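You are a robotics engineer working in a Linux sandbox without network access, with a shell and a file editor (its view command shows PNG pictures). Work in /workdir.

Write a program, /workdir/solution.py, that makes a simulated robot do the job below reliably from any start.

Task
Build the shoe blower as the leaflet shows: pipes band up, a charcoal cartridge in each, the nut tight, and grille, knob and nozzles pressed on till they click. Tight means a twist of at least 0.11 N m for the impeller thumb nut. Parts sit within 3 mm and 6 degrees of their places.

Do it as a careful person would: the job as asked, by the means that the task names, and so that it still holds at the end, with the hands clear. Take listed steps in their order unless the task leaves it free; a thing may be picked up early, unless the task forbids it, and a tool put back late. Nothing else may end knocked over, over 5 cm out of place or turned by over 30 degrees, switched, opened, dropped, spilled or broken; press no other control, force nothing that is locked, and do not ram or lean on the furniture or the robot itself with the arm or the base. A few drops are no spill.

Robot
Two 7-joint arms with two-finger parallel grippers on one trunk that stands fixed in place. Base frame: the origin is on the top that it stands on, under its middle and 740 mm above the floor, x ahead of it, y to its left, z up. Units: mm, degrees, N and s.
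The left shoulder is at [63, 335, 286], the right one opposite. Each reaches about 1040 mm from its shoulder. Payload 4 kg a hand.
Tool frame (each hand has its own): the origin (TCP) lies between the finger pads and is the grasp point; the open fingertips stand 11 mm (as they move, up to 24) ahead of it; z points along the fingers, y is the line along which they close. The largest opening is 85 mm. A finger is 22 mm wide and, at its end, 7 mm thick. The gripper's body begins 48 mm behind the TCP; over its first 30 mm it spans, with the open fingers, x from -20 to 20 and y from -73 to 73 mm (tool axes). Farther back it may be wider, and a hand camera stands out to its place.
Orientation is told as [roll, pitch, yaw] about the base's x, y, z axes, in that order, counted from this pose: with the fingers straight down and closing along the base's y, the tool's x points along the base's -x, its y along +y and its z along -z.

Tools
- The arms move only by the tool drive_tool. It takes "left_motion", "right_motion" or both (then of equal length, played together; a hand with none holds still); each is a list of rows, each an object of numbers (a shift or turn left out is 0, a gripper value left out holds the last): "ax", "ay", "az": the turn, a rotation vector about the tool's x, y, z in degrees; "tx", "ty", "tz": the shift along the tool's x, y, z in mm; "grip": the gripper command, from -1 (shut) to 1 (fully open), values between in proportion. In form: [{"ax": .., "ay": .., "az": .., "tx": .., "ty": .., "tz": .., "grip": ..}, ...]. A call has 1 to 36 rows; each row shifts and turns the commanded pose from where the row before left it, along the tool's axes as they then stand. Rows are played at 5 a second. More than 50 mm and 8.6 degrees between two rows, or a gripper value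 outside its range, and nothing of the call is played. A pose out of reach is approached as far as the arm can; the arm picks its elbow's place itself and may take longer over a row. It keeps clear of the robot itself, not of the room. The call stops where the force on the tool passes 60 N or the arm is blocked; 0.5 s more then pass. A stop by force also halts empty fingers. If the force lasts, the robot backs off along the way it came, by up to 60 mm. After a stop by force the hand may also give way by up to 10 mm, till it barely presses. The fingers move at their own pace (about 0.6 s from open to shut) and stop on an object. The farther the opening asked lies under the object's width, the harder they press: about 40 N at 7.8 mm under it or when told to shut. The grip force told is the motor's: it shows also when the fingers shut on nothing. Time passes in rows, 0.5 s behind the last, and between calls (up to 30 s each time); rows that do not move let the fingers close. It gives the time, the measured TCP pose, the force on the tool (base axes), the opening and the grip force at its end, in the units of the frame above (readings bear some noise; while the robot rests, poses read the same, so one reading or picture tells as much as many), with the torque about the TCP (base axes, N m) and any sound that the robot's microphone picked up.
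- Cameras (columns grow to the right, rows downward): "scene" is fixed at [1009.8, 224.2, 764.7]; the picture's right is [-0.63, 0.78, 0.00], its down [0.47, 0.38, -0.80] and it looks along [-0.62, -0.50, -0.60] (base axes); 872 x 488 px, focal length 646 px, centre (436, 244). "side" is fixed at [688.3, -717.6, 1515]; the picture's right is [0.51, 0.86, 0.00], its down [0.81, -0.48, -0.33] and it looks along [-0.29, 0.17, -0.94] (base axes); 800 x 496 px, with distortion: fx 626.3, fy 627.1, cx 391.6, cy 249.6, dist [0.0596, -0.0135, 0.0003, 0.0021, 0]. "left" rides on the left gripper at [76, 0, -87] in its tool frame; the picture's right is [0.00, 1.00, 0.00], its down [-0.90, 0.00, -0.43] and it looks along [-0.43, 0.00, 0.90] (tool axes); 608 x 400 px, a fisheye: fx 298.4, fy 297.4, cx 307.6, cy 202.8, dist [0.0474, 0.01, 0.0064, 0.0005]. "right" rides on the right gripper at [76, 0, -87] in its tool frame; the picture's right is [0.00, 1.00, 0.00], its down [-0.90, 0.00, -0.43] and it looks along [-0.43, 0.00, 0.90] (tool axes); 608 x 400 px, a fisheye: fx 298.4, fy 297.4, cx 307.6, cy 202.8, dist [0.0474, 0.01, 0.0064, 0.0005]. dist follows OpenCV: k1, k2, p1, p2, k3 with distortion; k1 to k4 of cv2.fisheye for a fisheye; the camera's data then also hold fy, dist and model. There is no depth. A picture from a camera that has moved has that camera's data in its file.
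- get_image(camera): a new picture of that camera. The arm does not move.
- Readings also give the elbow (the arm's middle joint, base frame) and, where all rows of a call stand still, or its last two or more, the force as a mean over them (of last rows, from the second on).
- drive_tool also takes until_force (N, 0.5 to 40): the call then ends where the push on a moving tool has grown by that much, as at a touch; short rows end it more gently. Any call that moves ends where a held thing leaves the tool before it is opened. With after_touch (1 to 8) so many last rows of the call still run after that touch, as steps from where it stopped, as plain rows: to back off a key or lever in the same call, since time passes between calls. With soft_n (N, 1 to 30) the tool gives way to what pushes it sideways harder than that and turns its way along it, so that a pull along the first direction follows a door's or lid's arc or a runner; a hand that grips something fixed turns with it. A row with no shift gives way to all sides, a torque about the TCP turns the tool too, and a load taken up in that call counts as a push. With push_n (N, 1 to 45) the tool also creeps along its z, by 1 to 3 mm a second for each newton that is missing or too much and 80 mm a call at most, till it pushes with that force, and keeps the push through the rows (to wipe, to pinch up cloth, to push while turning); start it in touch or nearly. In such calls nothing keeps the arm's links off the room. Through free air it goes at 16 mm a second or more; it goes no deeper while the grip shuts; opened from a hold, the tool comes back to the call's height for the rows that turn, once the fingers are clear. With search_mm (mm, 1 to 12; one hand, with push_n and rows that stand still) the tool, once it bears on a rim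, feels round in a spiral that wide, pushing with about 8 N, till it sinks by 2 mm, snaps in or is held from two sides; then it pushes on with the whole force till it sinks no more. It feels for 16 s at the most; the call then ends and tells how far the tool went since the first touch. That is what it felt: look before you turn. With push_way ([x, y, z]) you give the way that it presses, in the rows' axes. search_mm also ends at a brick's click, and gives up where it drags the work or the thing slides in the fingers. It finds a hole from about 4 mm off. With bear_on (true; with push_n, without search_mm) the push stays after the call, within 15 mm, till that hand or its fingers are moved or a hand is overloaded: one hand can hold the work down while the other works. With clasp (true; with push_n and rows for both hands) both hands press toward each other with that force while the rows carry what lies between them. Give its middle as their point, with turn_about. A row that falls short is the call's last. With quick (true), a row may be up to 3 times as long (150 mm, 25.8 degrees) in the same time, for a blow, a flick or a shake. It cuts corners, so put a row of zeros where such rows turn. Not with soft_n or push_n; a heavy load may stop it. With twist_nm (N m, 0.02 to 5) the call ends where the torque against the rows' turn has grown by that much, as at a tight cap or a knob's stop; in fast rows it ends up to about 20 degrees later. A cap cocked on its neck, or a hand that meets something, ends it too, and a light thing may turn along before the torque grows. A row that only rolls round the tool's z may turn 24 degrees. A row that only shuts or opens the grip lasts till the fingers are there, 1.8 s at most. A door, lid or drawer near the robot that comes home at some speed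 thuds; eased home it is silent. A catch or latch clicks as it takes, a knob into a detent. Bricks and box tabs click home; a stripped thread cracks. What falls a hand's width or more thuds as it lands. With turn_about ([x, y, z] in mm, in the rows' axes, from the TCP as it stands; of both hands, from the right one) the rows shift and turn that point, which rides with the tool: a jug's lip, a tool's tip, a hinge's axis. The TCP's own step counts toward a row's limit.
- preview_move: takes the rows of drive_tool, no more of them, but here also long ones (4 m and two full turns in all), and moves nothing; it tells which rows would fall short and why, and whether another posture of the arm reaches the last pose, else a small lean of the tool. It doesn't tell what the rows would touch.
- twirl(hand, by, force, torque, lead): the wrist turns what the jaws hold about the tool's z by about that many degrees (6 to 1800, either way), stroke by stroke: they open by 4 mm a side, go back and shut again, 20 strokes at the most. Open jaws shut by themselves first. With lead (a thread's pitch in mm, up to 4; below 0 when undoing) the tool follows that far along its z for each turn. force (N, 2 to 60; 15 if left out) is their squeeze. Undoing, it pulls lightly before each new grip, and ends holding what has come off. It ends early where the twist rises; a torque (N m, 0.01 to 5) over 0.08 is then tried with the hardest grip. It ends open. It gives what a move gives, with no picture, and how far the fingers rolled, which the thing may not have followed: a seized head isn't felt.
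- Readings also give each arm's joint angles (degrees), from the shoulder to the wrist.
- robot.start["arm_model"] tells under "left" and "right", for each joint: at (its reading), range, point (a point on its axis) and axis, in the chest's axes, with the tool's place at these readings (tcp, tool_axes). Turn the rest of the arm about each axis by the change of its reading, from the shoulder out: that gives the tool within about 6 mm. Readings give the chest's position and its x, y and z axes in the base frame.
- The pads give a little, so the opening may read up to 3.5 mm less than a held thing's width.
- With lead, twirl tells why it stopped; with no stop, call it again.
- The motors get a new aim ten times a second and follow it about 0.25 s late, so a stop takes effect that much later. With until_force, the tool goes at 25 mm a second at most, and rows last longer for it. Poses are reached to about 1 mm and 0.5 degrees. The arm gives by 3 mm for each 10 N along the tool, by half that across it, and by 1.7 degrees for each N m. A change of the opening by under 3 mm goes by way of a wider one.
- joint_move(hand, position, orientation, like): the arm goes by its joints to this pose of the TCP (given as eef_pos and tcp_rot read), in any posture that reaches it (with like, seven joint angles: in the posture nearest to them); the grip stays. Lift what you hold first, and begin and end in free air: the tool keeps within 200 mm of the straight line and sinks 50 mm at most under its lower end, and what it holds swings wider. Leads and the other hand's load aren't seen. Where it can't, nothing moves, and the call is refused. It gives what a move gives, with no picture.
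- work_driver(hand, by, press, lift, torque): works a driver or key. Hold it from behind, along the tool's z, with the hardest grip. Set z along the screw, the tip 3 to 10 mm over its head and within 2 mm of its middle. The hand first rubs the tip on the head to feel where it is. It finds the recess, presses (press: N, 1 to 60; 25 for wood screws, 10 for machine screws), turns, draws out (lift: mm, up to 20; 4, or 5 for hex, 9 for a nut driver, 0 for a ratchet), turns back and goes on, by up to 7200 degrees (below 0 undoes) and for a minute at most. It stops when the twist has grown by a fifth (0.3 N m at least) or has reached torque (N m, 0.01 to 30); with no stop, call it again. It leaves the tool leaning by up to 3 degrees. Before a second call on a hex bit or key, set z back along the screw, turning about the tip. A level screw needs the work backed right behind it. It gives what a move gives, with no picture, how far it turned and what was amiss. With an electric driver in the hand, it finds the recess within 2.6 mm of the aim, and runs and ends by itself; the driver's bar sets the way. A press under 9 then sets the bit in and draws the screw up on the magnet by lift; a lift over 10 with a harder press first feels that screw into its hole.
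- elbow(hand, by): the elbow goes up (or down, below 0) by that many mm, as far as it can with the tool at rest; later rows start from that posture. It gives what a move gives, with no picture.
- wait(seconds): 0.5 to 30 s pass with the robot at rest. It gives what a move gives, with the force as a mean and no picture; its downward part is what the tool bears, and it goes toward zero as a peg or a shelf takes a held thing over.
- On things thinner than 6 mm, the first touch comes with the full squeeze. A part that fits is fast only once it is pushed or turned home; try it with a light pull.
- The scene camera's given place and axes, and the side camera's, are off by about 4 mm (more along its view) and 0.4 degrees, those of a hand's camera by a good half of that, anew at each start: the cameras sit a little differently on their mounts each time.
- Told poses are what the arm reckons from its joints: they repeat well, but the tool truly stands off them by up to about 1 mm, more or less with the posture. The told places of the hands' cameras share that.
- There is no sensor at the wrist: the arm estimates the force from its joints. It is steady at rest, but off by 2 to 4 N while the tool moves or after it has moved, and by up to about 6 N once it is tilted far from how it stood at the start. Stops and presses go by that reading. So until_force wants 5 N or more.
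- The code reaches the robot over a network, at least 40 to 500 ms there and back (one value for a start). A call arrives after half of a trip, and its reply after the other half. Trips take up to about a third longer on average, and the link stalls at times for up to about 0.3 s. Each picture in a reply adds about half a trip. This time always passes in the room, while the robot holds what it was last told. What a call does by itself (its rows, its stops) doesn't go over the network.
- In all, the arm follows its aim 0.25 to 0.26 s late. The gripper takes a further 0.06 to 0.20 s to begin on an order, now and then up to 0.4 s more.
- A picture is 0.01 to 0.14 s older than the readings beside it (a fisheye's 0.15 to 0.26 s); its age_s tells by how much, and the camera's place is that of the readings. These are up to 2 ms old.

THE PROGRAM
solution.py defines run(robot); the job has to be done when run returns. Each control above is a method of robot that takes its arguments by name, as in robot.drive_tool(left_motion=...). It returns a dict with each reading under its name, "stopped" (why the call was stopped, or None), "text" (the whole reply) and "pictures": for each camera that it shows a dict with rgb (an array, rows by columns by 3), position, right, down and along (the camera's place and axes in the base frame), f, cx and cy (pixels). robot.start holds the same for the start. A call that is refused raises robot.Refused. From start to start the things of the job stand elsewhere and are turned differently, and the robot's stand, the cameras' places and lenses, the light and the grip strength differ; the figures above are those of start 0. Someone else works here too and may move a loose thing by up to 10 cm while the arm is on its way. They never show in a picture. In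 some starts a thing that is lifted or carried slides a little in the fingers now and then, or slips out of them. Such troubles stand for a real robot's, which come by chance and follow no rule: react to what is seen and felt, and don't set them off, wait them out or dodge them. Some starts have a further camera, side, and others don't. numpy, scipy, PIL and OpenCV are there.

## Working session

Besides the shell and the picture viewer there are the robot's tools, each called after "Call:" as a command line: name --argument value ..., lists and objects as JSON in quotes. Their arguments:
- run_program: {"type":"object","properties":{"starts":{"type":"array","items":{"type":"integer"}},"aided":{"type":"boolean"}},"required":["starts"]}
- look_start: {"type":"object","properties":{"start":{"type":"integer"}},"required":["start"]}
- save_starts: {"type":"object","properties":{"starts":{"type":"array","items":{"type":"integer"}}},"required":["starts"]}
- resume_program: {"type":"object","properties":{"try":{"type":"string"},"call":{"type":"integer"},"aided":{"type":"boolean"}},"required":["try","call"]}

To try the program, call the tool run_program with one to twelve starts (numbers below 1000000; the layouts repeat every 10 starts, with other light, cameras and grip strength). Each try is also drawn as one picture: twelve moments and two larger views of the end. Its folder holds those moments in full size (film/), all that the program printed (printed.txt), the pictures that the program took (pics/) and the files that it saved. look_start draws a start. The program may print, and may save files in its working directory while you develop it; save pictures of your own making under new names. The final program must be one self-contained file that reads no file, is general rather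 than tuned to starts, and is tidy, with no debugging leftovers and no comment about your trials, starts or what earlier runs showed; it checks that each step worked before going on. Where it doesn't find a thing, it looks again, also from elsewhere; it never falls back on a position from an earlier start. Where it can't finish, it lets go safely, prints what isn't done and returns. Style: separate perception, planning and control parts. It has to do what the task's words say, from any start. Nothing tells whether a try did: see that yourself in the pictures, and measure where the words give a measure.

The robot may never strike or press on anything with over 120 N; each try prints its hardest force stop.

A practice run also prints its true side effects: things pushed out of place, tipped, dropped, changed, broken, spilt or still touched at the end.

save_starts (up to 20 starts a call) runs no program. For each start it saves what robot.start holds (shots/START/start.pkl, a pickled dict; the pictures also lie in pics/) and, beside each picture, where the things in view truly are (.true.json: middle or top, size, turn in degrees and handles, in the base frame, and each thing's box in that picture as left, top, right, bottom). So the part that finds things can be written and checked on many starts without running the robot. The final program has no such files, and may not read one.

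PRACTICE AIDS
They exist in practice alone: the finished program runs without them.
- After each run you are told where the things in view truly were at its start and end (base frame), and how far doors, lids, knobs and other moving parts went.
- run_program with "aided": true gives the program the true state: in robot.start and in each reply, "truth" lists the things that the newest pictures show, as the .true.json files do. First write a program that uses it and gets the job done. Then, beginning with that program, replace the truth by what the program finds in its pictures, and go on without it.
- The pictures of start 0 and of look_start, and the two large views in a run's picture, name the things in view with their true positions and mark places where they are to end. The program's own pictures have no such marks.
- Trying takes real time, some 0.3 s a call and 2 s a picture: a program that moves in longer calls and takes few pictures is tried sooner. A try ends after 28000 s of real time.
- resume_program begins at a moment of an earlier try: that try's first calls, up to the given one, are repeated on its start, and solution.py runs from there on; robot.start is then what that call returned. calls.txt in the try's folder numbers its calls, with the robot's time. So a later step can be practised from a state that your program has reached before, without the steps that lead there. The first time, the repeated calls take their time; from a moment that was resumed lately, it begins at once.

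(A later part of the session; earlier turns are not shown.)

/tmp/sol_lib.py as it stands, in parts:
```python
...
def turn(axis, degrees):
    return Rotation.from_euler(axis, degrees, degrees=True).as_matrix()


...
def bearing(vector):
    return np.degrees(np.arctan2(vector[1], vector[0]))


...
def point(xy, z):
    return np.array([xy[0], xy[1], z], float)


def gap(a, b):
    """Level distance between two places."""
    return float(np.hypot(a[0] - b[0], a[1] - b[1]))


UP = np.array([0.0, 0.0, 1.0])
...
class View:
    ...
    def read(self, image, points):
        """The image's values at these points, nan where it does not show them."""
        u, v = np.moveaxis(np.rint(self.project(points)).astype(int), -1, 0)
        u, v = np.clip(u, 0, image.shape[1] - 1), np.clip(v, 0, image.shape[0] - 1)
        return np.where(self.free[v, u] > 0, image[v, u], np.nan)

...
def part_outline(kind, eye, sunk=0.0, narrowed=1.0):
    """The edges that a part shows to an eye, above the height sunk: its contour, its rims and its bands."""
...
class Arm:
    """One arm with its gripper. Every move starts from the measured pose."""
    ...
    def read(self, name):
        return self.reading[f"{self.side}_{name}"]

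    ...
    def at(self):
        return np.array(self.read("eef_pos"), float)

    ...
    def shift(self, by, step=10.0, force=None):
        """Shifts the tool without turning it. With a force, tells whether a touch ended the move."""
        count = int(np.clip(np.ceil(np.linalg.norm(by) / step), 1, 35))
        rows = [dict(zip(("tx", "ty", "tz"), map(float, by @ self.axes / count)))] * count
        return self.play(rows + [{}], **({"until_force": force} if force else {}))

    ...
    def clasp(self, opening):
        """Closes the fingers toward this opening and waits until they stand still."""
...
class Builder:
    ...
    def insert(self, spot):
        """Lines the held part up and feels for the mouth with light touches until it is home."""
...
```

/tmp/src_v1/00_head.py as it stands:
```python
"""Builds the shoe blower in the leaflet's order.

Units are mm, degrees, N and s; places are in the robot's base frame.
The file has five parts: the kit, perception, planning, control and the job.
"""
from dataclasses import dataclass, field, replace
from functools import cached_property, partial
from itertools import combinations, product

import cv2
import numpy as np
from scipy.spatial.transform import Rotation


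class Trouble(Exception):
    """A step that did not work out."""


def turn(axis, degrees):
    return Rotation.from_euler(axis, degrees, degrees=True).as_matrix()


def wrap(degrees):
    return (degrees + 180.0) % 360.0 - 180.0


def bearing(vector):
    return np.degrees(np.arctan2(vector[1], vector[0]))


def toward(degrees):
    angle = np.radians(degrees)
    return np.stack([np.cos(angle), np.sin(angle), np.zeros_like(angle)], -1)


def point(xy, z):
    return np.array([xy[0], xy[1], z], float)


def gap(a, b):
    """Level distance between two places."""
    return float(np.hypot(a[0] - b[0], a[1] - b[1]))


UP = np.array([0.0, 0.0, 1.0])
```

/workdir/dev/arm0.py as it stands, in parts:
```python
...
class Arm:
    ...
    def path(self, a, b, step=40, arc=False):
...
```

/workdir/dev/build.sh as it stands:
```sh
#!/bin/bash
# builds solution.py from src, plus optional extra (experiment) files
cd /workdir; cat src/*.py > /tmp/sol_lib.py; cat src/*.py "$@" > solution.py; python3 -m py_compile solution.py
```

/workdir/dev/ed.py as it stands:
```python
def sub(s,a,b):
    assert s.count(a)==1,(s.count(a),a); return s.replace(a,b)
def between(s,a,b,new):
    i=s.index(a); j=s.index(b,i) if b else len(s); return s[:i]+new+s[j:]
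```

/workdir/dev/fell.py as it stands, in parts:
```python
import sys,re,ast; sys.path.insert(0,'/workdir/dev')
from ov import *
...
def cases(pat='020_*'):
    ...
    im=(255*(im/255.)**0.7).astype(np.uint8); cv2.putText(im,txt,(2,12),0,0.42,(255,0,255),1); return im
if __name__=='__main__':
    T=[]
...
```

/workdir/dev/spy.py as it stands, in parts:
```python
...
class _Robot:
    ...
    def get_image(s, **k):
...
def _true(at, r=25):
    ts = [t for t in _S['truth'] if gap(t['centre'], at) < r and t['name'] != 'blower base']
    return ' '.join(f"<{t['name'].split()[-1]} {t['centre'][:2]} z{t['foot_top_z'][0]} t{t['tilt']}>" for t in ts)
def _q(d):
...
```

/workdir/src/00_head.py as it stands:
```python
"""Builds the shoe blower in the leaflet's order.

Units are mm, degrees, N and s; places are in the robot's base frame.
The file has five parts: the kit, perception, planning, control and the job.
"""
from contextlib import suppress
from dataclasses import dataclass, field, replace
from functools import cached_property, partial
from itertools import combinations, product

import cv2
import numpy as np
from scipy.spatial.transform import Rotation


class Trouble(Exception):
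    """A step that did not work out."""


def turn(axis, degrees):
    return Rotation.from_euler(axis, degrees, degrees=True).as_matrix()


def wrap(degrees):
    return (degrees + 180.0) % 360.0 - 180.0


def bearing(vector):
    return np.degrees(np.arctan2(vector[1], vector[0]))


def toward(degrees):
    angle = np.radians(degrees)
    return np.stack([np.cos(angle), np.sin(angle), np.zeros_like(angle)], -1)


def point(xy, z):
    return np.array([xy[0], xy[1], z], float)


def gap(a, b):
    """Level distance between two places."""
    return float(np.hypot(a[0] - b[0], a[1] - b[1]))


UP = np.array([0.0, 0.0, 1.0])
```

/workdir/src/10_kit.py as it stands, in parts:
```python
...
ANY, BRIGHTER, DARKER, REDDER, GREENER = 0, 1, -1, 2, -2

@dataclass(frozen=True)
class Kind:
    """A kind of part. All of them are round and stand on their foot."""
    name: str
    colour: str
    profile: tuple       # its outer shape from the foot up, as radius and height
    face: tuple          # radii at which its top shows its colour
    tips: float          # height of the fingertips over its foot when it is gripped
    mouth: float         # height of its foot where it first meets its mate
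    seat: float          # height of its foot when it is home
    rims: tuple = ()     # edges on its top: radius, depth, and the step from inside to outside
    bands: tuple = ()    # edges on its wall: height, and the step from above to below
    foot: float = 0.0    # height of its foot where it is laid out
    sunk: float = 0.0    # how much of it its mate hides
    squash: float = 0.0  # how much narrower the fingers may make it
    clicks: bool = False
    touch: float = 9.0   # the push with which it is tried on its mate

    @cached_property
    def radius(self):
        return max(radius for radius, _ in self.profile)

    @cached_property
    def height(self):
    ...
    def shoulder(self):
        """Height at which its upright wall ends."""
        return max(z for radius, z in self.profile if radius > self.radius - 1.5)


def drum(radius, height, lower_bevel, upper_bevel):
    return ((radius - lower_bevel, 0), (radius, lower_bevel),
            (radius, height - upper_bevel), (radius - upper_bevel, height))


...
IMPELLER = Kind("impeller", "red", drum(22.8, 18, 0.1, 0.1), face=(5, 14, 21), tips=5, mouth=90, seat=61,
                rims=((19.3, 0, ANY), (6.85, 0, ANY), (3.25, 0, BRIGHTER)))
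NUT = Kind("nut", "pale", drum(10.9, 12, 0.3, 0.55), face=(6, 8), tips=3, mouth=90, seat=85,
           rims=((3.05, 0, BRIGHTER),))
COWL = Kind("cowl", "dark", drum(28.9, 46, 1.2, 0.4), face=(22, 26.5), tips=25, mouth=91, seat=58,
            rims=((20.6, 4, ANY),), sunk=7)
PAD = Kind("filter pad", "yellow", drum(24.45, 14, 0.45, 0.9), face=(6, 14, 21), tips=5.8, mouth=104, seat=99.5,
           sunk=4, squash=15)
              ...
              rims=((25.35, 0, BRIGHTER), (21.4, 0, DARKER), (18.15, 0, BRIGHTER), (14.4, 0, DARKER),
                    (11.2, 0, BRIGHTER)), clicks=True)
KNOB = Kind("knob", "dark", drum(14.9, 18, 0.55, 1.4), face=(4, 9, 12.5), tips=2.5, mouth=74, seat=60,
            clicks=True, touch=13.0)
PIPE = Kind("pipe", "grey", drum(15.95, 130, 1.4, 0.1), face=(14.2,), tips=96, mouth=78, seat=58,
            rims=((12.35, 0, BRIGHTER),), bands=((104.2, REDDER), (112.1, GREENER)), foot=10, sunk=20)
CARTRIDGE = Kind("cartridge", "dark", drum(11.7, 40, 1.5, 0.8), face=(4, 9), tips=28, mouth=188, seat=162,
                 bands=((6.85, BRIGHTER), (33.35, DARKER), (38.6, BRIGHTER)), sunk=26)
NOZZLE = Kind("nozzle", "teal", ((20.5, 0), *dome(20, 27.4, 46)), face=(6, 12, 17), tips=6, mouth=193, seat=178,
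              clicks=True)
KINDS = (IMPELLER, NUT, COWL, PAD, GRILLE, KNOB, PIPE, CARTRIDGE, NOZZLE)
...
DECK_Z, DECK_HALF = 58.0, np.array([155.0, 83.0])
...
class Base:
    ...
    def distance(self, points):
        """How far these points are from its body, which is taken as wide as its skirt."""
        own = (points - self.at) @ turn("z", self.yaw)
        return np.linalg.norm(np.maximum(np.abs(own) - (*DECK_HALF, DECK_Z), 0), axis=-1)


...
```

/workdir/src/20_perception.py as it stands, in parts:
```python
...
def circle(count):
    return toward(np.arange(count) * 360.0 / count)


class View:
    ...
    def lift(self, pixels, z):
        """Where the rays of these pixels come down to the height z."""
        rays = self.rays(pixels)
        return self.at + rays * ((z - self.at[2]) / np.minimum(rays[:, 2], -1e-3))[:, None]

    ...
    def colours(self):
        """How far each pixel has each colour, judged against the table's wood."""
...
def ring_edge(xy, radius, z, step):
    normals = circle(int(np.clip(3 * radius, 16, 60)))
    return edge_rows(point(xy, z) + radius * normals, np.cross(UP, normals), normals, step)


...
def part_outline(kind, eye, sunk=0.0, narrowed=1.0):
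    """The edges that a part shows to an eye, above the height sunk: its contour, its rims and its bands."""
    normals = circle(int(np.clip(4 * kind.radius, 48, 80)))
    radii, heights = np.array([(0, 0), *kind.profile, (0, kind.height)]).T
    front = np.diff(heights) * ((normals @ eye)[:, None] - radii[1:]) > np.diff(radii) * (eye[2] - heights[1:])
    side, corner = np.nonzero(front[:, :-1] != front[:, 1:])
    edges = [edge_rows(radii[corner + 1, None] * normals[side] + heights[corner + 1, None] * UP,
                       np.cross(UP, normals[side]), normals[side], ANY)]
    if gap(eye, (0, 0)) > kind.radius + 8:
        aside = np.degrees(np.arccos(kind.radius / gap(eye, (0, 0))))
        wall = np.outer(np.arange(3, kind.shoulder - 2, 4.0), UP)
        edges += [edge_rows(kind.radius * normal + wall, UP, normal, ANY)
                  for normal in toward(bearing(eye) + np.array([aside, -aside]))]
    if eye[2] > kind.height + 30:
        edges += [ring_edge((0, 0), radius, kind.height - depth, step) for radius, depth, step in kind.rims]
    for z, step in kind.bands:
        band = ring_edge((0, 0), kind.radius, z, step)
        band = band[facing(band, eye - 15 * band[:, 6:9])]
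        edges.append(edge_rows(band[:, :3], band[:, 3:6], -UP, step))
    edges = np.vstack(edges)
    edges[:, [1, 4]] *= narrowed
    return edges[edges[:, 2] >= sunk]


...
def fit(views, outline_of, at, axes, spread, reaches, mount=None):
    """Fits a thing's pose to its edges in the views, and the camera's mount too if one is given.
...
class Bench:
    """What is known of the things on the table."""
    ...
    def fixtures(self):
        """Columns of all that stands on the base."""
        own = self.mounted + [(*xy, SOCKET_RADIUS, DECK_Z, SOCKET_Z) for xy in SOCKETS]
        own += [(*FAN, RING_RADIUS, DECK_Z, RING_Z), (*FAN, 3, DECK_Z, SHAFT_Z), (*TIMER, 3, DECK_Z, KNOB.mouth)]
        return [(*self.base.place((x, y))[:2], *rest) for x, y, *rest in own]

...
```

View /tmp/m.png

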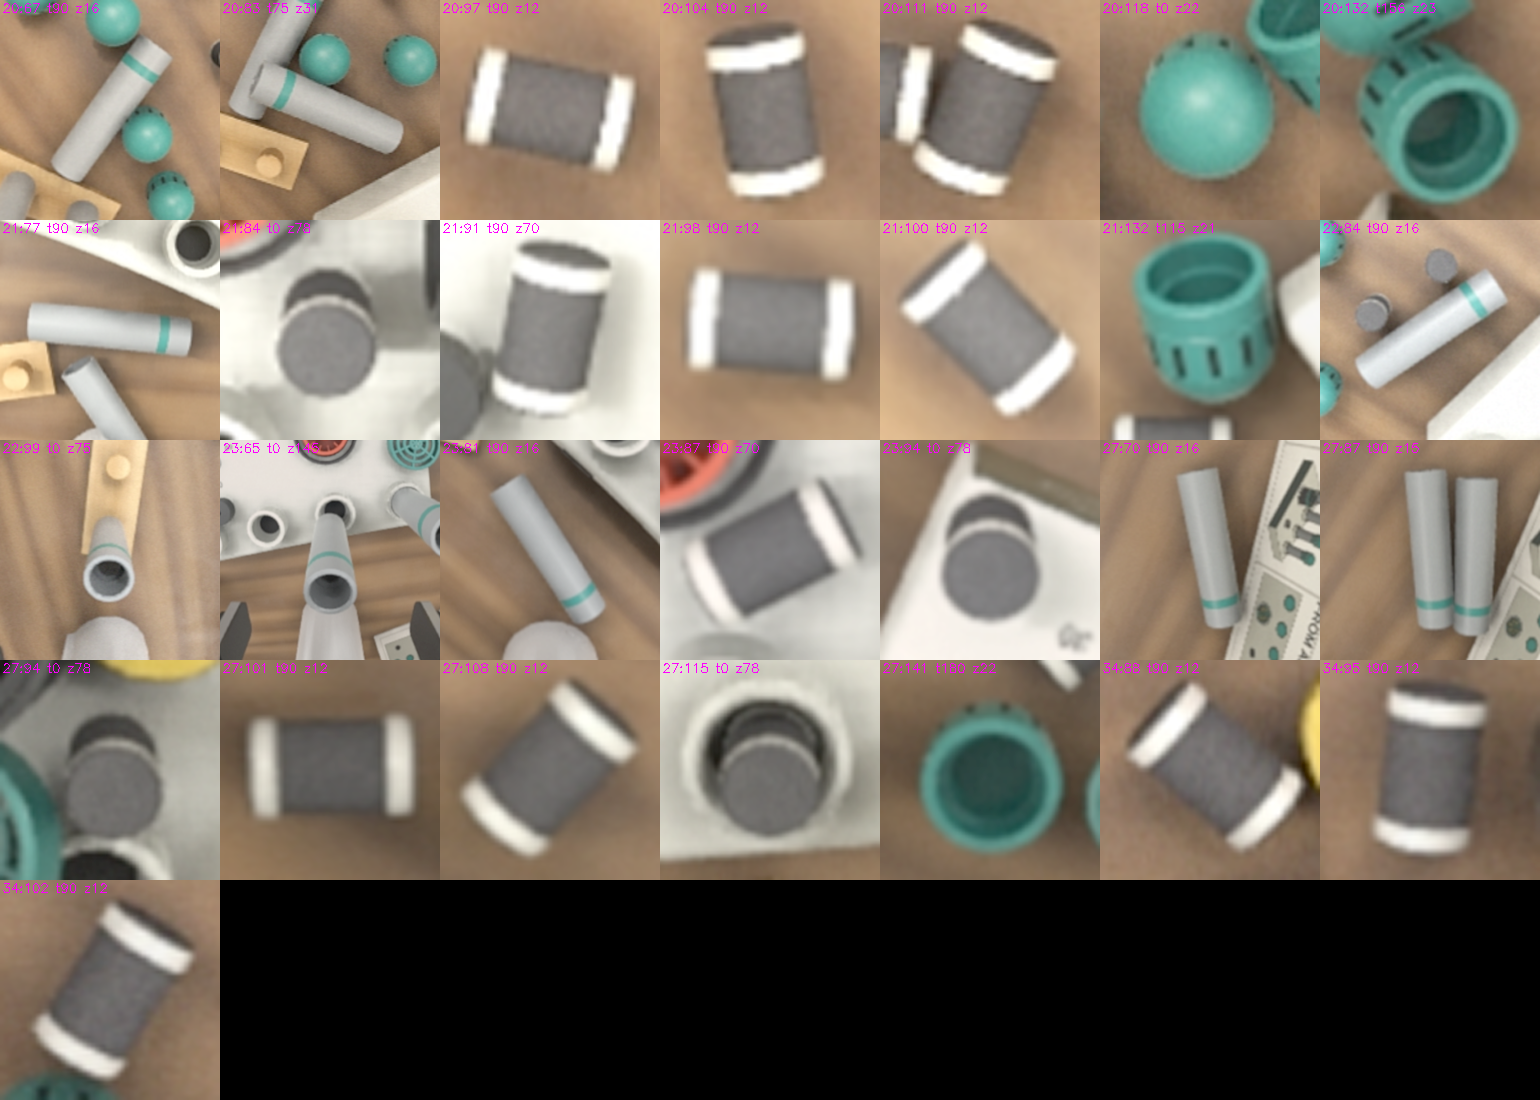

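```bash
cd /workdir && tail -4 runs/018_start19/calls.txt; cat > /tmp/e1.py <<'EOF'

def run(robot):
    np.set_printoptions(precision=2, suppress=True)
    a = Arm(robot, 'right')
    r = robot.twirl(hand='right', by=720, torque=0.15, lead=1.0)
    print(r.get('fingers rolled'), r.get('strokes'), r['stopped'], r.get('heard'))
    a.reading = r
    a.clasp(0); print(a.read('opening'))
    print(a.shift(25 * UP, step=2, force=8), a.at, a.read('opening'))
    print([ (t['name'], t['centre'], t['tilt']) for t in robot.get_image(camera='right')['truth'] if 'nut' in t['name']])
    for rows in ([dict(tz=-100)], [dict(tz=-100), dict(ay=-100), dict(tz=600)]):
        r = robot.preview_move(right_motion=rows)
        print({k: v for k, v in r.items() if not k.startswith(('left', 'right', 'chest', 'truth'))})
EOF
dev/build.sh /tmp/e1.py; grep twirl runs/018_start19/calls.txt
```

```text
141 347.3 s drive_tool
142 353.6 s twirl
143 355.2 s drive_tool
144 360.7 s drive_tool
142 353.6 s twirl
```

Call:
resume_program --try "018_start19" --call 142 --aided true

```text
start 19: the program ran to its end; ended at 420 s after 7 calls; force stops 0; side effects: blower nut is still touched; picture: runs/021_start19/film.png
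truly, at the start (base frame, mm): blower base middle [279.0, -354.0, 45.0], turned 84.0 degrees; fan impeller middle [465.0, -438.0, 9.0], turned 97.0 degrees; fan cowl middle [342.0, -565.0, 23.0], turned 90.0 degrees; filter pad middle [278.0, -669.0, 7.0], turned 90.0 degrees; air pipe middle [104.0, -197.0, 75.0], turned 83.0 degrees; charcoal cartridge middle [324.0, -118.0, 20.0], turned 116.0 degrees; air pipe middle [112.0, -133.0, 75.0], turned 83.0 degrees; charcoal cartridge middle [441.0, -57.0, 20.0], turned 51.0 degrees; air pipe middle [119.0, -68.0, 75.0], turned 83.0 degrees; charcoal cartridge middle [480.0, 18.0, 20.0], turned 59.0 degrees; air pipe middle [127.0, -4.0, 75.0], turned 83.0 degrees; charcoal cartridge middle [349.0, 23.0, 20.0], turned 100.0 degrees; impeller thumb nut middle [494.0, -606.0, 6.0], turned 94.0 degrees; intake grille middle [252.0, -579.0, 7.0], turned 92.0 degrees; timer knob middle [209.0, -648.0, 9.0], turned 65.0 degrees; air nozzle middle [431.0, -217.0, 22.0], turned 66.0 degrees
truly, at the end (base frame, mm): blower base middle [279.0, -354.0, 45.0], turned 84.0 degrees; fan impeller middle [312.0, -403.0, 70.0], turned 58.0 degrees; fan cowl middle [342.0, -565.0, 23.0], turned 90.0 degrees; filter pad middle [278.0, -669.0, 7.0], turned 90.0 degrees; air pipe middle [104.0, -197.0, 75.0], turned 83.0 degrees; charcoal cartridge middle [324.0, -118.0, 20.0], turned 116.0 degrees; air pipe middle [112.0, -133.0, 75.0], turned 83.0 degrees; charcoal cartridge middle [441.0, -57.0, 20.0], turned 51.0 degrees; air pipe middle [119.0, -68.0, 75.0], turned 83.0 degrees; charcoal cartridge middle [480.0, 18.0, 20.0], turned 59.0 degrees; air pipe middle [127.0, -4.0, 75.0], turned 83.0 degrees; charcoal cartridge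 middle [349.0, 23.0, 20.0], turned 100.0 degrees; impeller thumb nut middle [311.0, -402.0, 110.0], turned 35.0 degrees; intake grille middle [252.0, -579.0, 7.0], turned 92.0 degrees; timer knob middle [209.0, -648.0, 9.0], turned 65.0 degrees; air nozzle middle [431.0, -217.0, 22.0], turned 66.0 degrees
720.0 6 None None
21.1
False [ 311.5 -402.3  129.3] 21.1
[('impeller thumb nut', [311.0, -402.0, 110.0], 180)]
{'stopped': None, 'text': 'every row is in reach', 'every row is in reach': '', 'pictures': {}}
{'stopped': None, 'text': 'every row is in reach', 'every row is in reach': '', 'pictures': {}}
```

```bash
cd /workdir
python3 - <<'EOF'
import sys; sys.path.insert(0,'dev')
from ed import *
s=open('src/10_kit.py').read()
s=sub(s,"""    bands: tuple = ()    # edges""","""    sole: tuple = ()     # the same for its underside
    bands: tuple = ()    # edges""")
s=sub(s,"rims=((19.3, 0, ANY), (6.85, 0, ANY), (3.25, 0, BRIGHTER)))","rims=((19.3, 0, ANY), (6.85, 0, ANY), (3.25, 0, BRIGHTER)), sole=((3.25, 0, BRIGHTER),))")
s=sub(s,"rims=((3.05, 0, BRIGHTER),))","rims=((3.05, 0, BRIGHTER),), sole=((3.05, 0, BRIGHTER),))")
s=sub(s,"rims=((20.6, 4, ANY),), sunk=7)","rims=((20.6, 4, ANY),), sole=((24.8, 0, ANY),), sunk=7)")
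s=sub(s,"(11.2, 0, BRIGHTER)), clicks=True)","(11.2, 0, BRIGHTER)),\n              sole=((25.35, 0, BRIGHTER), (18.15, 11, BRIGHTER), (14.4, 11, DARKER), (11.2, 11, BRIGHTER)),\n              clicks=True)")
s=sub(s,"            clicks=True, touch=13.0)","            sole=((3.1, 0, BRIGHTER),), clicks=True, touch=13.0)")
s=sub(s,"rims=((12.35, 0, BRIGHTER),), bands=((104.2, REDDER), (112.1, GREENER)), foot=10, sunk=20)","rims=((12.35, 0, BRIGHTER),), sole=((12.35, 0, BRIGHTER),), bands=((104.2, REDDER), (112.1, GREENER)),\n            foot=10, sunk=20)")
s=sub(s,"""mouth=193, seat=178,
              clicks=True)""","""mouth=193, seat=178,
              sole=((16.2, 0, BRIGHTER),), clicks=True)""")
s=sub(s,'''@dataclass(frozen=True)
class Base:''','''@dataclass(frozen=True)
class Stray:
    """A part that has fallen and lies anyhow."""
    kind: Kind
    middle: np.ndarray
    axis: np.ndarray     # from its foot to its top

    @property
    def foot(self):
        return self.middle - self.kind.height / 2 * self.axis

    @property
    def tilt(self):
        return np.degrees(np.arccos(np.clip(self.axis[2], -1, 1)))

    @property
    def floor(self):
        """Height of its lowest point."""
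        return self.middle[2] - self.kind.rest(self.tilt)


@dataclass(frozen=True)
class Base:''')
s=sub(s,'''        return max(z for radius, z in self.profile if radius > self.radius - 1.5)
''','''        return max(z for radius, z in self.profile if radius > self.radius - 1.5)

    def rest(self, tilt):
        """How high its middle is over what it rests on, at this tilt."""
        angle = np.radians(tilt)
        return max(radius * abs(np.sin(angle)) + (self.height / 2 - z) * np.cos(angle) for radius, z in self.profile)
''')
open('src/10_kit.py','w').write(s)
s=open('src/20_perception.py').read()
s=sub(s,'''    for z, step in kind.bands:
''','''    if eye[2] < -30:
        edges += [ring_edge((0, 0), radius, depth, step) for radius, depth, step in kind.sole]
    for z, step in kind.bands:
''')
s=sub(s,"    return edges[edges[:, 2] >= sunk]","    return edges[edges[:, 2] >= sunk]")
open('src/20_perception.py','w').write(s)
EOF
cat > src/25_strays.py <<'EOF'


def tilted(direction, tilt):
    """The axes of a part whose top has tilted toward this bearing."""
    return turn("z", direction) @ turn("y", tilt)


def attitudes(tilts, step):
    """Axes at these tilts, toward bearings about a step apart."""
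    return [tilted(direction, tilt) for tilt in tilts for direction in
            np.linspace(0, 360, max(round(360 * np.sin(np.radians(tilt)) / step), 1), endpoint=False)]


def skin(kind):
    """Points all over a part, from its middle, and their normals, each as long as its patch is large."""
    radii, heights = np.array([(0, 0), *kind.profile, (0, kind.height)]).T
    length = np.r_[0, np.cumsum(np.hypot(np.diff(radii), np.diff(heights)))]
    marks = np.linspace(0, length[-1], 25)
    r, z = (np.interp(marks, length, values)[:, None, None] for values in (radii, heights - kind.height / 2))
    points = r[1::2] * circle(12) + z[1::2] * UP
    normals = r[1::2] * (np.diff(z[::2], axis=0) * circle(12) - np.diff(r[::2], axis=0) * UP)
    return points.reshape(-1, 3), normals.reshape(-1, 3)


def likeness(view, kind, middles, axes):
    """How well a patch of the kind's colour, and no more of it, matches a part at each of these middles."""
    points, normals = (values @ axes.T for values in skin(kind))
    shown = np.maximum((view.at - middles) @ normals.T, 0)
    inner, outer = (np.nan_to_num(view.read(view.colours[kind.colour], middles[:, None] + scale * points), nan=0.3)
                    for scale in (0.95, 1.41))
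    return 2 * (shown * (inner - outer)).sum(1) / shown.sum(1)


def spot_strays(view, kind, base, columns):
    """Places at which a view may show a fallen part of this kind apart from the columns, the likeliest first."""
    pixels = 3.0 * np.argwhere((view.free * view.colours[kind.colour])[::3, ::3] > 0.5)[:, ::-1]
    x, y, radius, _, top = np.array(columns, float).T
    rated = []
    for axes, floor in product(attitudes((0, 90), 20), (0, DECK_Z)):
        middles = view.lift(pixels, floor + kind.rest(90 * (axes[2, 2] < 0.5)))
        taken = (np.hypot(middles[:, :1] - x, middles[:, 1:2] - y) < radius) & (middles[:, 2:] < top)
        on_deck = base.distance(middles * (1, 1, 0)) == 0
        middles = middles[(on_deck == (floor > 0)) & ~taken.any(1)
                          & (np.linalg.norm(middles - view.at, axis=1) < 1.6 * view.at[2])]
        scores = likeness(view, kind, middles, axes)
        rated += zip(scores[scores > 0.45], middles[scores > 0.45])
    kept = []
    for score, middle in sorted(rated, key=lambda entry: -entry[0]):
        if all(gap(middle, other) > kind.radius + kind.height / 2 for _, other in kept):
            kept.append((score, middle))
    return kept


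def measure_stray(views, kind, near, expected=UP):
    """Fits a part that lies anyhow near this place to views from two sides. Of like ends, it takes the expected."""
    def best_middle(axes, middle, steps):
        for step in steps:
            middles = middle + step * np.array(list(product((0, -1, 1), repeat=3)))
            scores = np.mean([likeness(view, kind, middles, axes) for view in views], axis=0)
            middle = middles[scores.argmax()]
        return scores.max(), middle, axes

    _, near, _ = max((best_middle(axes, near, (12, 8, 5, 3)) for axes in attitudes((0, 90), 30)), key=lambda e: e[0])
    poses = [best_middle(axes, near, (5, 3, 1.5)) for axes in attitudes(range(0, 181, 18), 18)]
    least, rated = 0.7 * max(score for score, *_ in poses), []
    for score, middle, axes in poses:
        if score > max(least, 0.25):
            outline = partial(part_outline, kind)
            found = fit(views, outline, middle - kind.height / 2 * axes[:, 2], axes, (4, 4, 4, 8, 8, 0), (5.0, 2.5, 1.5))
            count = sum(len(outline((view.at - found.at) @ found.axes)) for view in views)
            stray = Stray(kind, found.at + kind.height / 2 * found.axes[:, 2], found.axes[:, 2])
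            rated.append(((found.support - 0.4) * count * found.seen + 5 * stray.axis @ expected, found.support, score, stray))
    return sorted(rated, key=lambda entry: -entry[0])
EOF
dev/build.sh dev/spy.py
cat > dev/t_stray.py <<'EOF'
import sys; sys.path.insert(0,'/workdir/dev')
from fell import *
from multiprocessing import Pool
def known(v,c):
    cols=Bench(v.base).fixtures[:]+[(0,0,75,0,1000)]
    for t in v.d['truth']:
        k=NAMES.get(t['name'])
        if k and np.linalg.norm(np.array(t['centre'])-c)>12: cols.append((*t['centre'][:2],k.radius if t['tilt']<20 else max(k.radius,k.height/2),0,t['foot_top_z'][1]))
    return cols
def one(c):
    k=c['kind']; out=f"{c['run'][-2:]}:{c['far']:3d} {k.name[:5]:5s} t{c['tilt']:<3} z{c['c'][2]:<3.0f}"; T=[]
    if 'far' in sys.argv:
        v=pk(c['run'],c['far']); t0=time.time(); S=spot_strays(v,k,v.base,known(v,c['c']))
        out+=f" {time.time()-t0:.0f}s vis{int(np.nan_to_num(v.read(v.free,c['c'])))} "+' '.join(f"{'*' if gap(m,c['c'])<20 else ''}{s:.2f}"+(f"/{np.linalg.norm(m-c['c']):.0f}" if gap(m,c['c'])<20 else '') for s,m in S[:7])
    elif len(c['near'])==2:
        V=[pk(c['run'],n) for n in c['near']]; t0=time.time()
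        R=measure_stray(V,k,c['c']+(6,-5,4))
        out+=f' {time.time()-t0:4.1f}s n{len(R):<3}'
        if R:
            e,sup,sc,st=R[0]; alt=[r for r in R if r[3].axis@st.axis<.8]
            tt=[t for t in V[0].d['truth'] if NAMES.get(t['name']) is k and gap(t['centre'],c['c'])<15]; tc=np.array(tt[0]['centre']) if tt else c['c']
            out+=f" e{e:4.0f} s{sup:.2f} l{sc:.2f} tilt {st.tilt:3.0f} floor {st.floor:5.1f} err {(st.middle-tc).round(0)}"+(f" | alt e{alt[0][0]:.0f} t{alt[0][3].tilt:.0f}" if alt else '')
            if abs(st.tilt-c['tilt'])>8 and not(k in(NUT,PAD,CARTRIDGE) and abs(180-st.tilt-c['tilt'])<8): out+='  <<<<'
    return out
if __name__=='__main__':
    cv2.setNumThreads(1)
    C=[c for c in cases() if c['own'] and (len(sys.argv)<3 or c['kind'].name.split()[-1] in sys.argv)]
    C.sort(key=lambda c:KINDS.index(c['kind']))
    with Pool(4) as p: print('\n'.join(p.map(one,C,1)))
EOF
nproc; export OMP_NUM_THREADS=1 OPENBLAS_NUM_THREADS=1; time python3 dev/t_stray.py near
```

```text
2
22: 14 impel t169 z71   4.8s n128 e  88 s0.85 l1.09 tilt 169 floor  57.4 err [ 0. -0. -0.] | alt e36 t12
27: 16 impel t0   z67   4.7s n128 e  21 s0.53 l1.08 tilt 160 floor  53.7 err [-0.  0.  3.] | alt e19 t18  <<<<
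34: 14 impel t0   z9    5.2s n127 e  35 s0.49 l1.03 tilt  17 floor   0.8 err [0. 1. 7.] | alt e28 t168  <<<<
20: 22 nut   t0   z6    4.3s n126 e  66 s0.86 l0.96 tilt  16 floor  -1.8 err [-1.  0.  1.] | alt e57 t161  <<<<
21: 23 nut   t0   z6    4.4s n127 e  63 s0.83 l0.96 tilt  16 floor  -1.2 err [0. 1. 2.] | alt e54 t165  <<<<
22: 21 nut   t0   z6    4.4s n115 e  59 s0.81 l1.00 tilt  14 floor  -1.3 err [-1. -2.  1.] | alt e50 t166  <<<<
23: 21 nut   t0   z6    4.4s n127 e  57 s0.79 l0.99 tilt  15 floor  -2.5 err [-1. -0.  0.] | alt e52 t165  <<<<
27: 23 nut   t0   z6    4.5s n124 e  65 s0.86 l0.97 tilt  14 floor  -2.5 err [-1. -0. -0.] | alt e57 t169  <<<<
34: 21 nut   t90  z11 
21: 30 cowl  t90  z87   5.3s n128 e 107 s0.81 l1.16 tilt  91 floor  58.1 err [1. 1. 0.] | alt e92 t90
23: 28 cowl  t0   z23   5.4s n128 e  -2 s0.38 l1.08 tilt  18 floor   2.2 err [-2. -3. 10.] | alt e-5 t176  <<<<
34: 26 cowl  t0   z23   5.5s n128 e -14 s0.35 l0.95 tilt  90 floor  -2.9 err [-2. -5.  3.] | alt e-16 t53  <<<<
20: 37 filte t0   z7    3.7s n97  e  58 s0.71 l1.15 tilt   9 floor  -3.2 err [-0.  0.  0.] | alt e48 t169  <<<<
22: 52 filte t0   z7    4.2s n106 e  53 s0.68 l1.09 tilt   1 floor  -1.1 err [-0. -1. -1.] | alt e43 t179
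23: 35 filte t0   z53   4.0s n98  e  93 s0.91 l1.12 tilt   2 floor  45.9 err [-1.  0.  1.] | alt e83 t178
27: 38 filte t171 z69   4.3s n123 e  64 s0.74 l1.07 tilt  11 floor  56.4 err [ 0. -1. -1.] | alt e51 t167
34: 35 filte t0   z7    3.9s n98  e  55 s0.69 l1.17 tilt   9 floor  -4.0 err [-0. -1. -0.] | alt e45 t171  <<<<
20: 44 grill t8   z69   5.1s n109 e 344 s0.90 l1.05 tilt   7 floor  57.8 err [-1. -0. -1.] | alt e57 t173
21: 40 grill t0   z7    3.7s n69  e 350 s0.91 l1.24 tilt   0 floor  -0.3 err [ 1. -0. -0.] | alt e73 t156
22: 59 grill t0   z7    5.4s n107 e 363 s0.93 l1.10 tilt   1 floor  -1.0 err [-0.  0. -0.] | alt e136 t176
23: 42 grill t0   z65   4.9s n95  e 381 s0.96 l1.20 tilt   1 floor  57.9 err [-1.  0.  0.] | alt e86 t180
27: 45 grill t152 z78   5.7s n115 e 219 s0.80 l1.02 tilt 154 floor  58.3 err [ 1. -0. -1.] | alt e-19 t108
34: 42 grill t0   z7    5.6s n104 e 368 s0.94 l1.18 tilt   0 floor  -0.0 err [-0. -2.  0.] | alt e93 t172
20: 51 knob  t88  z15   4.0s n102 e  74 s0.89 l1.01 tilt  88 floor   0.3 err [0. 1. 0.] | alt e70 t92
21: 47 knob  t180 z67   4.7s n127 e  90 s0.97 l1.06 tilt 180 floor  58.6 err [0. 0. 1.] | alt e79 t1
22: 66 knob  t180 z67   4.8s n127 e  92 s0.98 l1.14 tilt 179 floor  58.0 err [ 0. -0.  0.] | alt e82 t1
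23: 49 knob  t180 z67   4.9s n128 e  84 s0.93 l1.06 tilt 179 floor  57.3 err [-0. -0. -0.] | alt e71 t2
27: 52 knob  t0   z67   4.9s n128 e  84 s0.99 l1.14 tilt   1 floor  57.4 err [ 0. -0. -0.] | alt e60 t179
34: 49 knob  t14  z70   4.6s n128 e  64 s0.84 l1.02 tilt  16 floor  57.3 err [ 1. -1. -0.] | alt e42 t164
20: 66 pipe  t90  z16   2.7s n28  e -23 s0.34 l0.80 tilt  83 floor -20.9 err [  9.   1. -13.] | alt e-27 t106
20: 82 pipe  t75  z31   1.9s n10  e  -9 s0.37 l1.00 tilt  75 floor   4.2 err [-6. 15.  5.] | alt e-32 t92
21: 62 pipe  t90  z16 
21: 76 pipe  t90  z16   2.2s n11  e   3 s0.41 l1.11 tilt  90 floor   0.7 err [1. 6. 1.] | alt e-1 t90
22: 81 pipe  t90  z16   2.1s n14  e   4 s0.41 l1.04 tilt  89 floor  -0.0 err [-7.  3.  1.] | alt e4 t90
22: 98 pipe  t0   z75   1.9s n6   e -27 s0.32 l1.08 tilt   1 floor  30.2 err [-1.  1. 20.] | alt e-44 t179
23: 64 pipe  t0   z145  3.5s n56  e -74 s0.11 l0.44 tilt  18 floor 113.2 err [11.  0. 35.] | alt e-87 t162  <<<<
23: 80 pipe  t90  z16 
27: 69 pipe  t90  z16   2.4s n23  e 156 s0.86 l0.84 tilt  88 floor  -2.4 err [ 0. -1. -1.] | alt e-66 t126
27: 86 pipe  t90  z15   2.4s n23  e 136 s0.80 l0.92 tilt  88 floor  -3.9 err [-0. -1. -1.] | alt e-65 t72
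34: 82 pipe  t90  z16 
20: 96 cartr t90  z12   3.3s n69  e  58 s0.65 l0.85 tilt  91 floor  -0.2 err [-0.  0. -0.] | alt e56 t97
20:103 cartr t90  z12   3.3s n70  e  63 s0.67 l0.84 tilt  91 floor  -1.3 err [-1.  0. -1.] | alt e56 t100
20:110 cartr t90  z12   2.7s n43  e  57 s0.65 l0.74 tilt  86 floor  -1.5 err [-0.  0. -1.] | alt e14 t88
21: 83 cartr t0   z78   3.0s n55  e  63 s0.68 l0.84 tilt   1 floor  59.6 err [1. 1. 2.] | alt e40 t179
21: 90 cartr t90  z70   3.8s n83  e -13 s0.35 l0.66 tilt 107 floor  32.3 err [ -4.  -3. -21.] | alt e-14 t106  <<<<
21: 97 cartr t90  z12   3.7s n81  e  52 s0.62 l0.83 tilt  88 floor  -4.1 err [ 1.  0. -4.] | alt e46 t87
21: 97 cartr t90  z12   3.0s n48  e   8 s0.42 l0.94 tilt  19 floor -16.6 err [-1. -3. -6.] | alt e-8 t161  <<<<
22:105 cartr t90  z12 
23: 86 cartr t90  z70   5.0s n113 e  76 s0.73 l0.73 tilt  90 floor  57.5 err [-1. -1. -1.] | alt e72 t89
23: 93 cartr t0   z78   3.4s n63  e  68 s0.69 l0.99 tilt   1 floor  57.2 err [-0. -0. -1.] | alt e47 t178
27: 93 cartr t0   z78   4.9s n111 e  59 s0.65 l0.66 tilt   0 floor  56.9 err [-0. -1. -1.] | alt e34 t179
27:100 cartr t90  z12   3.6s n76  e  85 s0.77 l0.75 tilt  91 floor  -2.5 err [ 1.  1. -3.] | alt e75 t91
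27:107 cartr t90  z12   3.4s n48  e  85 s0.77 l0.76 tilt  88 floor  -1.7 err [ 0. -0. -2.] | alt e21 t102
27:114 cartr t0   z78   5.7s n128 e   9 s0.43 l0.75 tilt  16 floor  63.5 err [-1. -1.  8.] | alt e0 t124  <<<<
34: 87 cartr t90  z12   3.4s n55  e  89 s0.79 l0.74 tilt  93 floor   0.4 err [ 1. -1.  1.] | alt e2 t54
34: 94 cartr t90  z12   3.4s n56  e  62 s0.67 l0.80 tilt  91 floor  -0.2 err [ 1. -1. -0.] | alt e60 t91
34:101 cartr t90  z12   3.5s n66  e   7 s0.41 l0.75 tilt  15 floor -26.3 err [ -3.  -4. -16.] | alt e-2 t110  <<<<
20:117 nozzl t0   z22   4.6s n125 e  90 s0.85 l1.07 tilt   1 floor   0.7 err [-0.  1.  2.] | alt e37 t81
20:129 nozzl t156 z23   4.5s n128 e 134 s0.89 l0.95 tilt 157 floor  -0.7 err [-1.  0. -1.] | alt e64 t11
21:131 nozzl t115 z21   4.2s n128 e 128 s0.86 l1.20 tilt 114 floor  -1.2 err [-0. -1. -1.] | alt e59 t63
27:140 nozzl t180 z22   3.8s n128 e 133 s0.89 l1.12 tilt 180 floor  -1.8 err [ 0.  0. -1.] | alt e83 t2
real	0m58.580s
user	1m52.273s
sys	0m1.239s
```

```bash
cd /workdir && python3 - <<'EOF'
import sys; sys.path.insert(0,'dev')
from ed import *
s=open('src/25_strays.py').read()
s='''

def attitudes(kind, tilts):
    """Pairs of a tilt and the bearing that the top has tilted toward, close enough for a part of this kind."""
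    count = max(20, kind.height / 2.5)
    return [(tilt, direction) for tilt in tilts for direction in
            np.linspace(0, 360, max(round(count * np.sin(np.radians(tilt))), 1), endpoint=False)]


def tilted_outline(kind, tilt, eye):
    """The outline of a part that has tilted toward x, about its middle."""
    axes, half = turn("y", tilt), kind.height / 2 * UP
    edges = part_outline(kind, eye @ axes + half)
    edges[:, :3] -= half
    edges[:, :9] = (edges[:, :9].reshape(-1, 3) @ axes.T).reshape(-1, 9)
    return edges


@cache
'''+s[s.index('def skin'):]
s=between(s,'def likeness',None,'''def likeness(view, kind, middles, tilt, direction):
    """How well a patch of the kind's colour, and no more of it, matches a part at each of these middles."""
    points, normals = (values @ (turn("z", direction) @ turn("y", tilt)).T for values in skin(kind))
    shown = np.maximum((view.at - middles) @ normals.T, 0)
    inner, outer = (np.nan_to_num(view.read(view.colours[kind.colour], middles[:, None] + scale * points), nan=0.3)
                    for scale in (0.95, 1.41))
    return 2 * (shown * (inner - outer)).sum(1) / shown.sum(1)


def spot_strays(view, kind, base, columns):
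    """Places at which a view may show a fallen part of this kind apart from the columns, the likeliest first."""
    pixels = 3.0 * np.argwhere((view.free * view.colours[kind.colour])[::3, ::3] > 0.5)[:, ::-1]
    x, y, radius, _, top = np.array(columns, float).T
    rated = []
    for (tilt, direction), floor in product(attitudes(kind, (0, 90)), (0, DECK_Z)):
        middles = view.lift(pixels, floor + kind.rest(tilt))
        taken = (np.hypot(middles[:, :1] - x, middles[:, 1:2] - y) < radius) & (middles[:, 2:] < top)
        on_deck = base.distance(middles * (1, 1, 0)) == 0
        middles = middles[(on_deck == (floor > 0)) & ~taken.any(1)
                          & (np.linalg.norm(middles - view.at, axis=1) < 1.6 * view.at[2])]
        scores = likeness(view, kind, middles, tilt, direction)
        rated += zip(scores[scores > 0.45], middles[scores > 0.45])
    kept = []
    for score, middle in sorted(rated, key=lambda entry: -entry[0]):
        if all(gap(middle, other) > kind.radius + kind.height / 2 for _, other in kept):
            kept.append((score, middle))
    return kept


def measure_stray(views, kind, near, expected=UP):
    """Fits a part that lies anyhow near this place to views from two sides. Of like ends, it takes the expected."""
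    lying = product(attitudes(kind, range(18, 180, 18)), (0, DECK_Z))
    standing = product(attitudes(kind, (0, 180)), (DECK_Z, *range(0, 200, 5)))
    poses = []
    for (tilt, direction), floor in (*lying, *standing):
        middle = point(near, floor + kind.rest(tilt))
        for step in (10, 5, 2.5, 1.2):
            middles = middle + step * np.vstack([np.zeros(3), circle(8)])
            scores = np.mean([likeness(view, kind, middles, tilt, direction) for view in views], axis=0)
            middle = middles[scores.argmax()]
        poses.append((scores.max(), middle, tilt, direction, floor))
    least, rated = max(0.7 * max(score for score, *_ in poses), 0.25), []
    for score, middle, tilt, direction, floor in (pose for pose in poses if pose[0] > least):
        outline, leaning, perched = partial(tilted_outline, kind, tilt), tilt % 90 > 0, floor not in (0, DECK_Z)
        spread = (5, 5, 1.5 if leaning or perched else 0.2, 0, 6 * leaning, 10 * (tilt % 180 > 0))
        found = fit(views, outline, middle, turn("z", direction), spread, (5.0, 2.5, 1.5))
        count = found.seen * sum(len(outline((view.at - found.at) @ found.axes)) for view in views)
        axis = found.axes @ turn("y", tilt)[:, 2]
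        merit = (found.support - 0.4) * count - 0.08 * count * (leaning or perched) + 2 * axis @ expected
        rated.append((merit, found.support, score, Stray(kind, found.at, axis)))
    return sorted(rated, key=lambda entry: -entry[0])
''')
open('src/25_strays.py','w').write(s)
s=open('src/00_head.py').read()
s=sub(s,"import cached_property, partial","import cache, cached_property, partial")
open('src/00_head.py','w').write(s)
EOF
dev/build.sh dev/spy.py; sed -i 's/Pool(4)/Pool(2)/' dev/t_stray.py;  export OMP_NUM_THREADS=1 OPENBLAS_NUM_THREADS=1; time python3 dev/t_stray.py near
```

```text
22: 14 impel t169 z71   3.1s n145 e  35 s0.66 l1.10 tilt 166 floor  57.2 err [-0. -0.  0.] | alt e-13 t145
27: 16 impel t0   z67   3.1s n143 e 166 s0.93 l0.98 tilt   0 floor  57.4 err [-0. -1. -1.] | alt e109 t180
34: 14 impel t0   z9    2.8s n144 e 202 s0.95 l0.99 tilt   0 floor  -0.0 err [ 1. -1. -0.] | alt e107 t180
20: 22 nut   t0   z6    2.4s n133 e  55 s0.79 l0.98 tilt   0 floor  -0.0 err [-0.  0. -0.] | alt e51 t180
21: 23 nut   t0   z6    2.3s n127 e  49 s0.85 l0.95 tilt 164 floor  -0.6 err [-0.  0.  2.] | alt e49 t0  <<<<
22: 21 nut   t0   z6    2.2s n120 e  44 s0.71 l0.96 tilt   0 floor  -0.0 err [-1. -0. -0.] | alt e40 t180
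23: 21 nut   t0   z6    2.3s n129 e  41 s0.68 l0.96 tilt   0 floor  -0.0 err [-1.  1. -0.] | alt e40 t180
27: 23 nut   t0   z6    2.3s n128 e  42 s0.69 l0.94 tilt   0 floor  -0.0 err [ 0. -0. -0.] | alt e39 t180
34: 21 nut   t90  z11 
21: 30 cowl  t90  z87   2.5s n151 e 108 s0.82 l1.15 tilt  90 floor  58.1 err [ 1.  1. -0.] | alt e-30 t90
23: 28 cowl  t0   z23   2.5s n144 e 184 s0.96 l0.96 tilt   0 floor  -0.1 err [-1.  1. -0.] | alt e108 t180
34: 26 cowl  t0   z23   2.7s n146 e -24 s0.28 l1.01 tilt  90 floor   0.0 err [-2. -1.  6.] | alt e-36 t18  <<<<
20: 37 filte t0   z7    1.8s n81  e  51 s0.69 l1.19 tilt   0 floor  -0.0 err [-0.  0. -0.] | alt e45 t180
22: 52 filte t0   z7    2.0s n109 e  51 s0.69 l1.11 tilt   0 floor  -0.1 err [-0. -1. -0.] | alt e48 t180
23: 35 filte t0   z53   1.8s n91  e  76 s0.91 l1.00 tilt   0 floor  46.1 err [-1.  0.  0.] | alt e72 t180
27: 38 filte t171 z69   2.3s n146 e  31 s0.59 l1.05 tilt 180 floor  58.0 err [-0. -1. -4.] | alt e31 t0  <<<<
34: 35 filte t0   z7    1.8s n92  e  51 s0.69 l1.17 tilt   0 floor   0.0 err [ 0. -1.  0.] | alt e48 t180
20: 44 grill t8   z69   2.9s n127 e 240 s0.83 l1.12 tilt   9 floor  57.9 err [-0. -0.  0.] | alt e-29 t73
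21: 40 grill t0   z7    2.2s n76  e 345 s0.91 l1.13 tilt   0 floor  -0.0 err [ 1. -0. -0.] | alt e76 t180
22: 59 grill t0   z7    2.2s n81  e 350 s0.92 l1.04 tilt   0 floor  -0.1 err [-0.  0. -0.] | alt e89 t170
23: 42 grill t0   z65   2.2s n86  e 373 s0.95 l1.11 tilt   0 floor  58.1 err [-1.  0.  0.] | alt e88 t180
27: 45 grill t152 z78   2.7s n103 e 188 s0.82 l1.06 tilt 152 floor  57.7 err [ 1. -0. -1.] | alt e-31 t29
34: 42 grill t0   z7    2.6s n85  e 363 s0.94 l1.06 tilt   0 floor   0.0 err [-0. -2.  0.] | alt e83 t180
20: 51 knob  t88  z15   2.0s n100 e  58 s0.79 l1.00 tilt  90 floor  -0.0 err [ 0.  0. -0.] | alt e49 t90
21: 47 knob  t180 z67   2.3s n138 e  91 s0.96 l1.06 tilt 180 floor  58.1 err [ 0. -0.  0.] | alt e67 t0
22: 66 knob  t180 z67   2.3s n141 e  96 s0.99 l1.11 tilt 180 floor  58.1 err [ 0. -0.  0.] | alt e69 t0
23: 49 knob  t180 z67   2.3s n136 e  90 s0.95 l1.03 tilt 180 floor  58.0 err [-0. -0. -0.] | alt e72 t0
27: 52 knob  t0   z67   2.4s n143 e  82 s1.00 l1.14 tilt   0 floor  58.0 err [ 0. -0. -0.] | alt e60 t180
34: 49 knob  t14  z70   2.3s n138 e  54 s0.87 l0.99 tilt  16 floor  57.4 err [ 1. -1.  0.] | alt e30 t163
20: 66 pipe  t90  z16   2.5s n26  e 181 s0.93 l1.08 tilt  90 floor   0.0 err [-0.  0. -0.] | alt e98 t90
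20: 82 pipe  t75  z31   2.2s n5   e 172 s0.89 l1.08 tilt  76 floor   0.5 err [0. 0. 1.] | alt e21 t108
21: 62 pipe  t90  z16 
21: 76 pipe  t90  z16   2.3s n18  e   3 s0.41 l1.11 tilt  90 floor   0.0 err [ 1.  6. -0.] | alt e-4 t90
22: 81 pipe  t90  z16   2.6s n32  e  25 s0.47 l0.98 tilt  90 floor   0.0 err [16. -6. -0.] | alt e7 t90
22: 98 pipe  t0   z75   2.3s n25  e 125 s0.79 l1.03 tilt   0 floor  10.3 err [-1.  1.  0.] | alt e72 t180
23: 64 pipe  t0   z145  3.9s n172 e -49 s0.10 l0.44 tilt   0 floor 194.9 err [ -4.   4. 115.] | alt e-67 t180
23: 80 pipe  t90  z16 
27: 69 pipe  t90  z16   2.3s n25  e 166 s0.89 l0.80 tilt  90 floor   0.0 err [ 0. -1. -0.] | alt e2 t90
27: 86 pipe  t90  z15   2.7s n52  e   7 s0.42 l0.77 tilt  90 floor  -0.0 err [0. 2. 1.] | alt e-0 t90
34: 82 pipe  t90  z16 
20: 96 cartr t90  z12   1.7s n61  e  61 s0.66 l0.77 tilt  90 floor   0.0 err [-0.  0. -0.] | alt e59 t90
20:103 cartr t90  z12   1.5s n59  e  63 s0.67 l0.73 tilt  90 floor  -0.0 err [-1.  1. -0.] | alt e47 t90
20:110 cartr t90  z12   1.4s n48  e -13 s0.43 l0.86 tilt 160 floor  -0.3 err [-1.  4. 10.] | alt e-14 t90  <<<<
21: 83 cartr t0   z78   1.6s n62  e  73 s0.74 l0.74 tilt   0 floor  58.0 err [ 1.  0. -0.] | alt e45 t180
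21: 90 cartr t90  z70   1.8s n81  e  52 s0.62 l0.67 tilt  90 floor  58.0 err [ 1. -0. -0.] | alt e-31 t36
21: 97 cartr t90  z12   1.9s n74  e  66 s0.69 l0.85 tilt  90 floor   0.0 err [ 1.  1. -0.] | alt e64 t90
21: 97 cartr t90  z12   1.8s n79  e  71 s0.71 l0.72 tilt  90 floor  -0.0 err [-0.  1. -0.] | alt e48 t90
22:105 cartr t90  z12 
23: 86 cartr t90  z70   2.2s n119 e  74 s0.72 l0.75 tilt  90 floor  58.0 err [-1. -1. -0.] | alt e1 t90
23: 93 cartr t0   z78   1.6s n70  e  64 s0.69 l0.93 tilt   0 floor  58.0 err [-0. -0. -0.] | alt e40 t180
27: 93 cartr t0   z78   2.4s n131 e  58 s0.66 l0.65 tilt   0 floor  58.0 err [-0. -1. -0.] | alt e38 t180
27:100 cartr t90  z12   1.6s n61  e  69 s0.70 l0.77 tilt  90 floor  -0.0 err [ 0.  1. -0.] | alt e66 t90
27:107 cartr t90  z12   1.6s n52  e  91 s0.80 l0.74 tilt  90 floor  -0.1 err [ 0.  0. -0.] | alt e1 t105
27:114 cartr t0   z78   2.6s n145 e   3 s0.49 l0.66 tilt  14 floor  57.7 err [ 2. -2.  2.] | alt e-10 t126  <<<<
34: 87 cartr t90  z12   1.8s n85  e  -1 s0.48 l0.85 tilt 102 floor   1.1 err [-1. -2.  4.] | alt e-8 t90  <<<<
34: 94 cartr t90  z12   1.6s n63  e  70 s0.70 l0.85 tilt  90 floor  -0.0 err [ 0. -1. -0.] | alt e62 t90
34:101 cartr t90  z12   1.6s n63  e  91 s0.79 l0.82 tilt  90 floor  -0.1 err [ 0. -1. -0.] | alt e78 t90
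20:117 nozzl t0   z22   2.4s n142 e  82 s0.82 l1.02 tilt   0 floor   0.0 err [-0.  1.  1.] | alt e18 t90
20:129 nozzl t156 z23   2.4s n145 e  82 s0.77 l0.97 tilt 158 floor  -1.4 err [-1. -0. -2.] | alt e37 t76
21:131 nozzl t115 z21   2.3s n139 e 110 s0.87 l1.16 tilt 114 floor  -1.0 err [-0. -1. -0.] | alt e22 t90
27:140 nozzl t180 z22   2.2s n143 e 111 s0.80 l1.07 tilt 180 floor  -0.1 err [0. 1. 1.] | alt e65 t0
real	1m3.602s
user	2m4.095s
sys	0m0.980s
```

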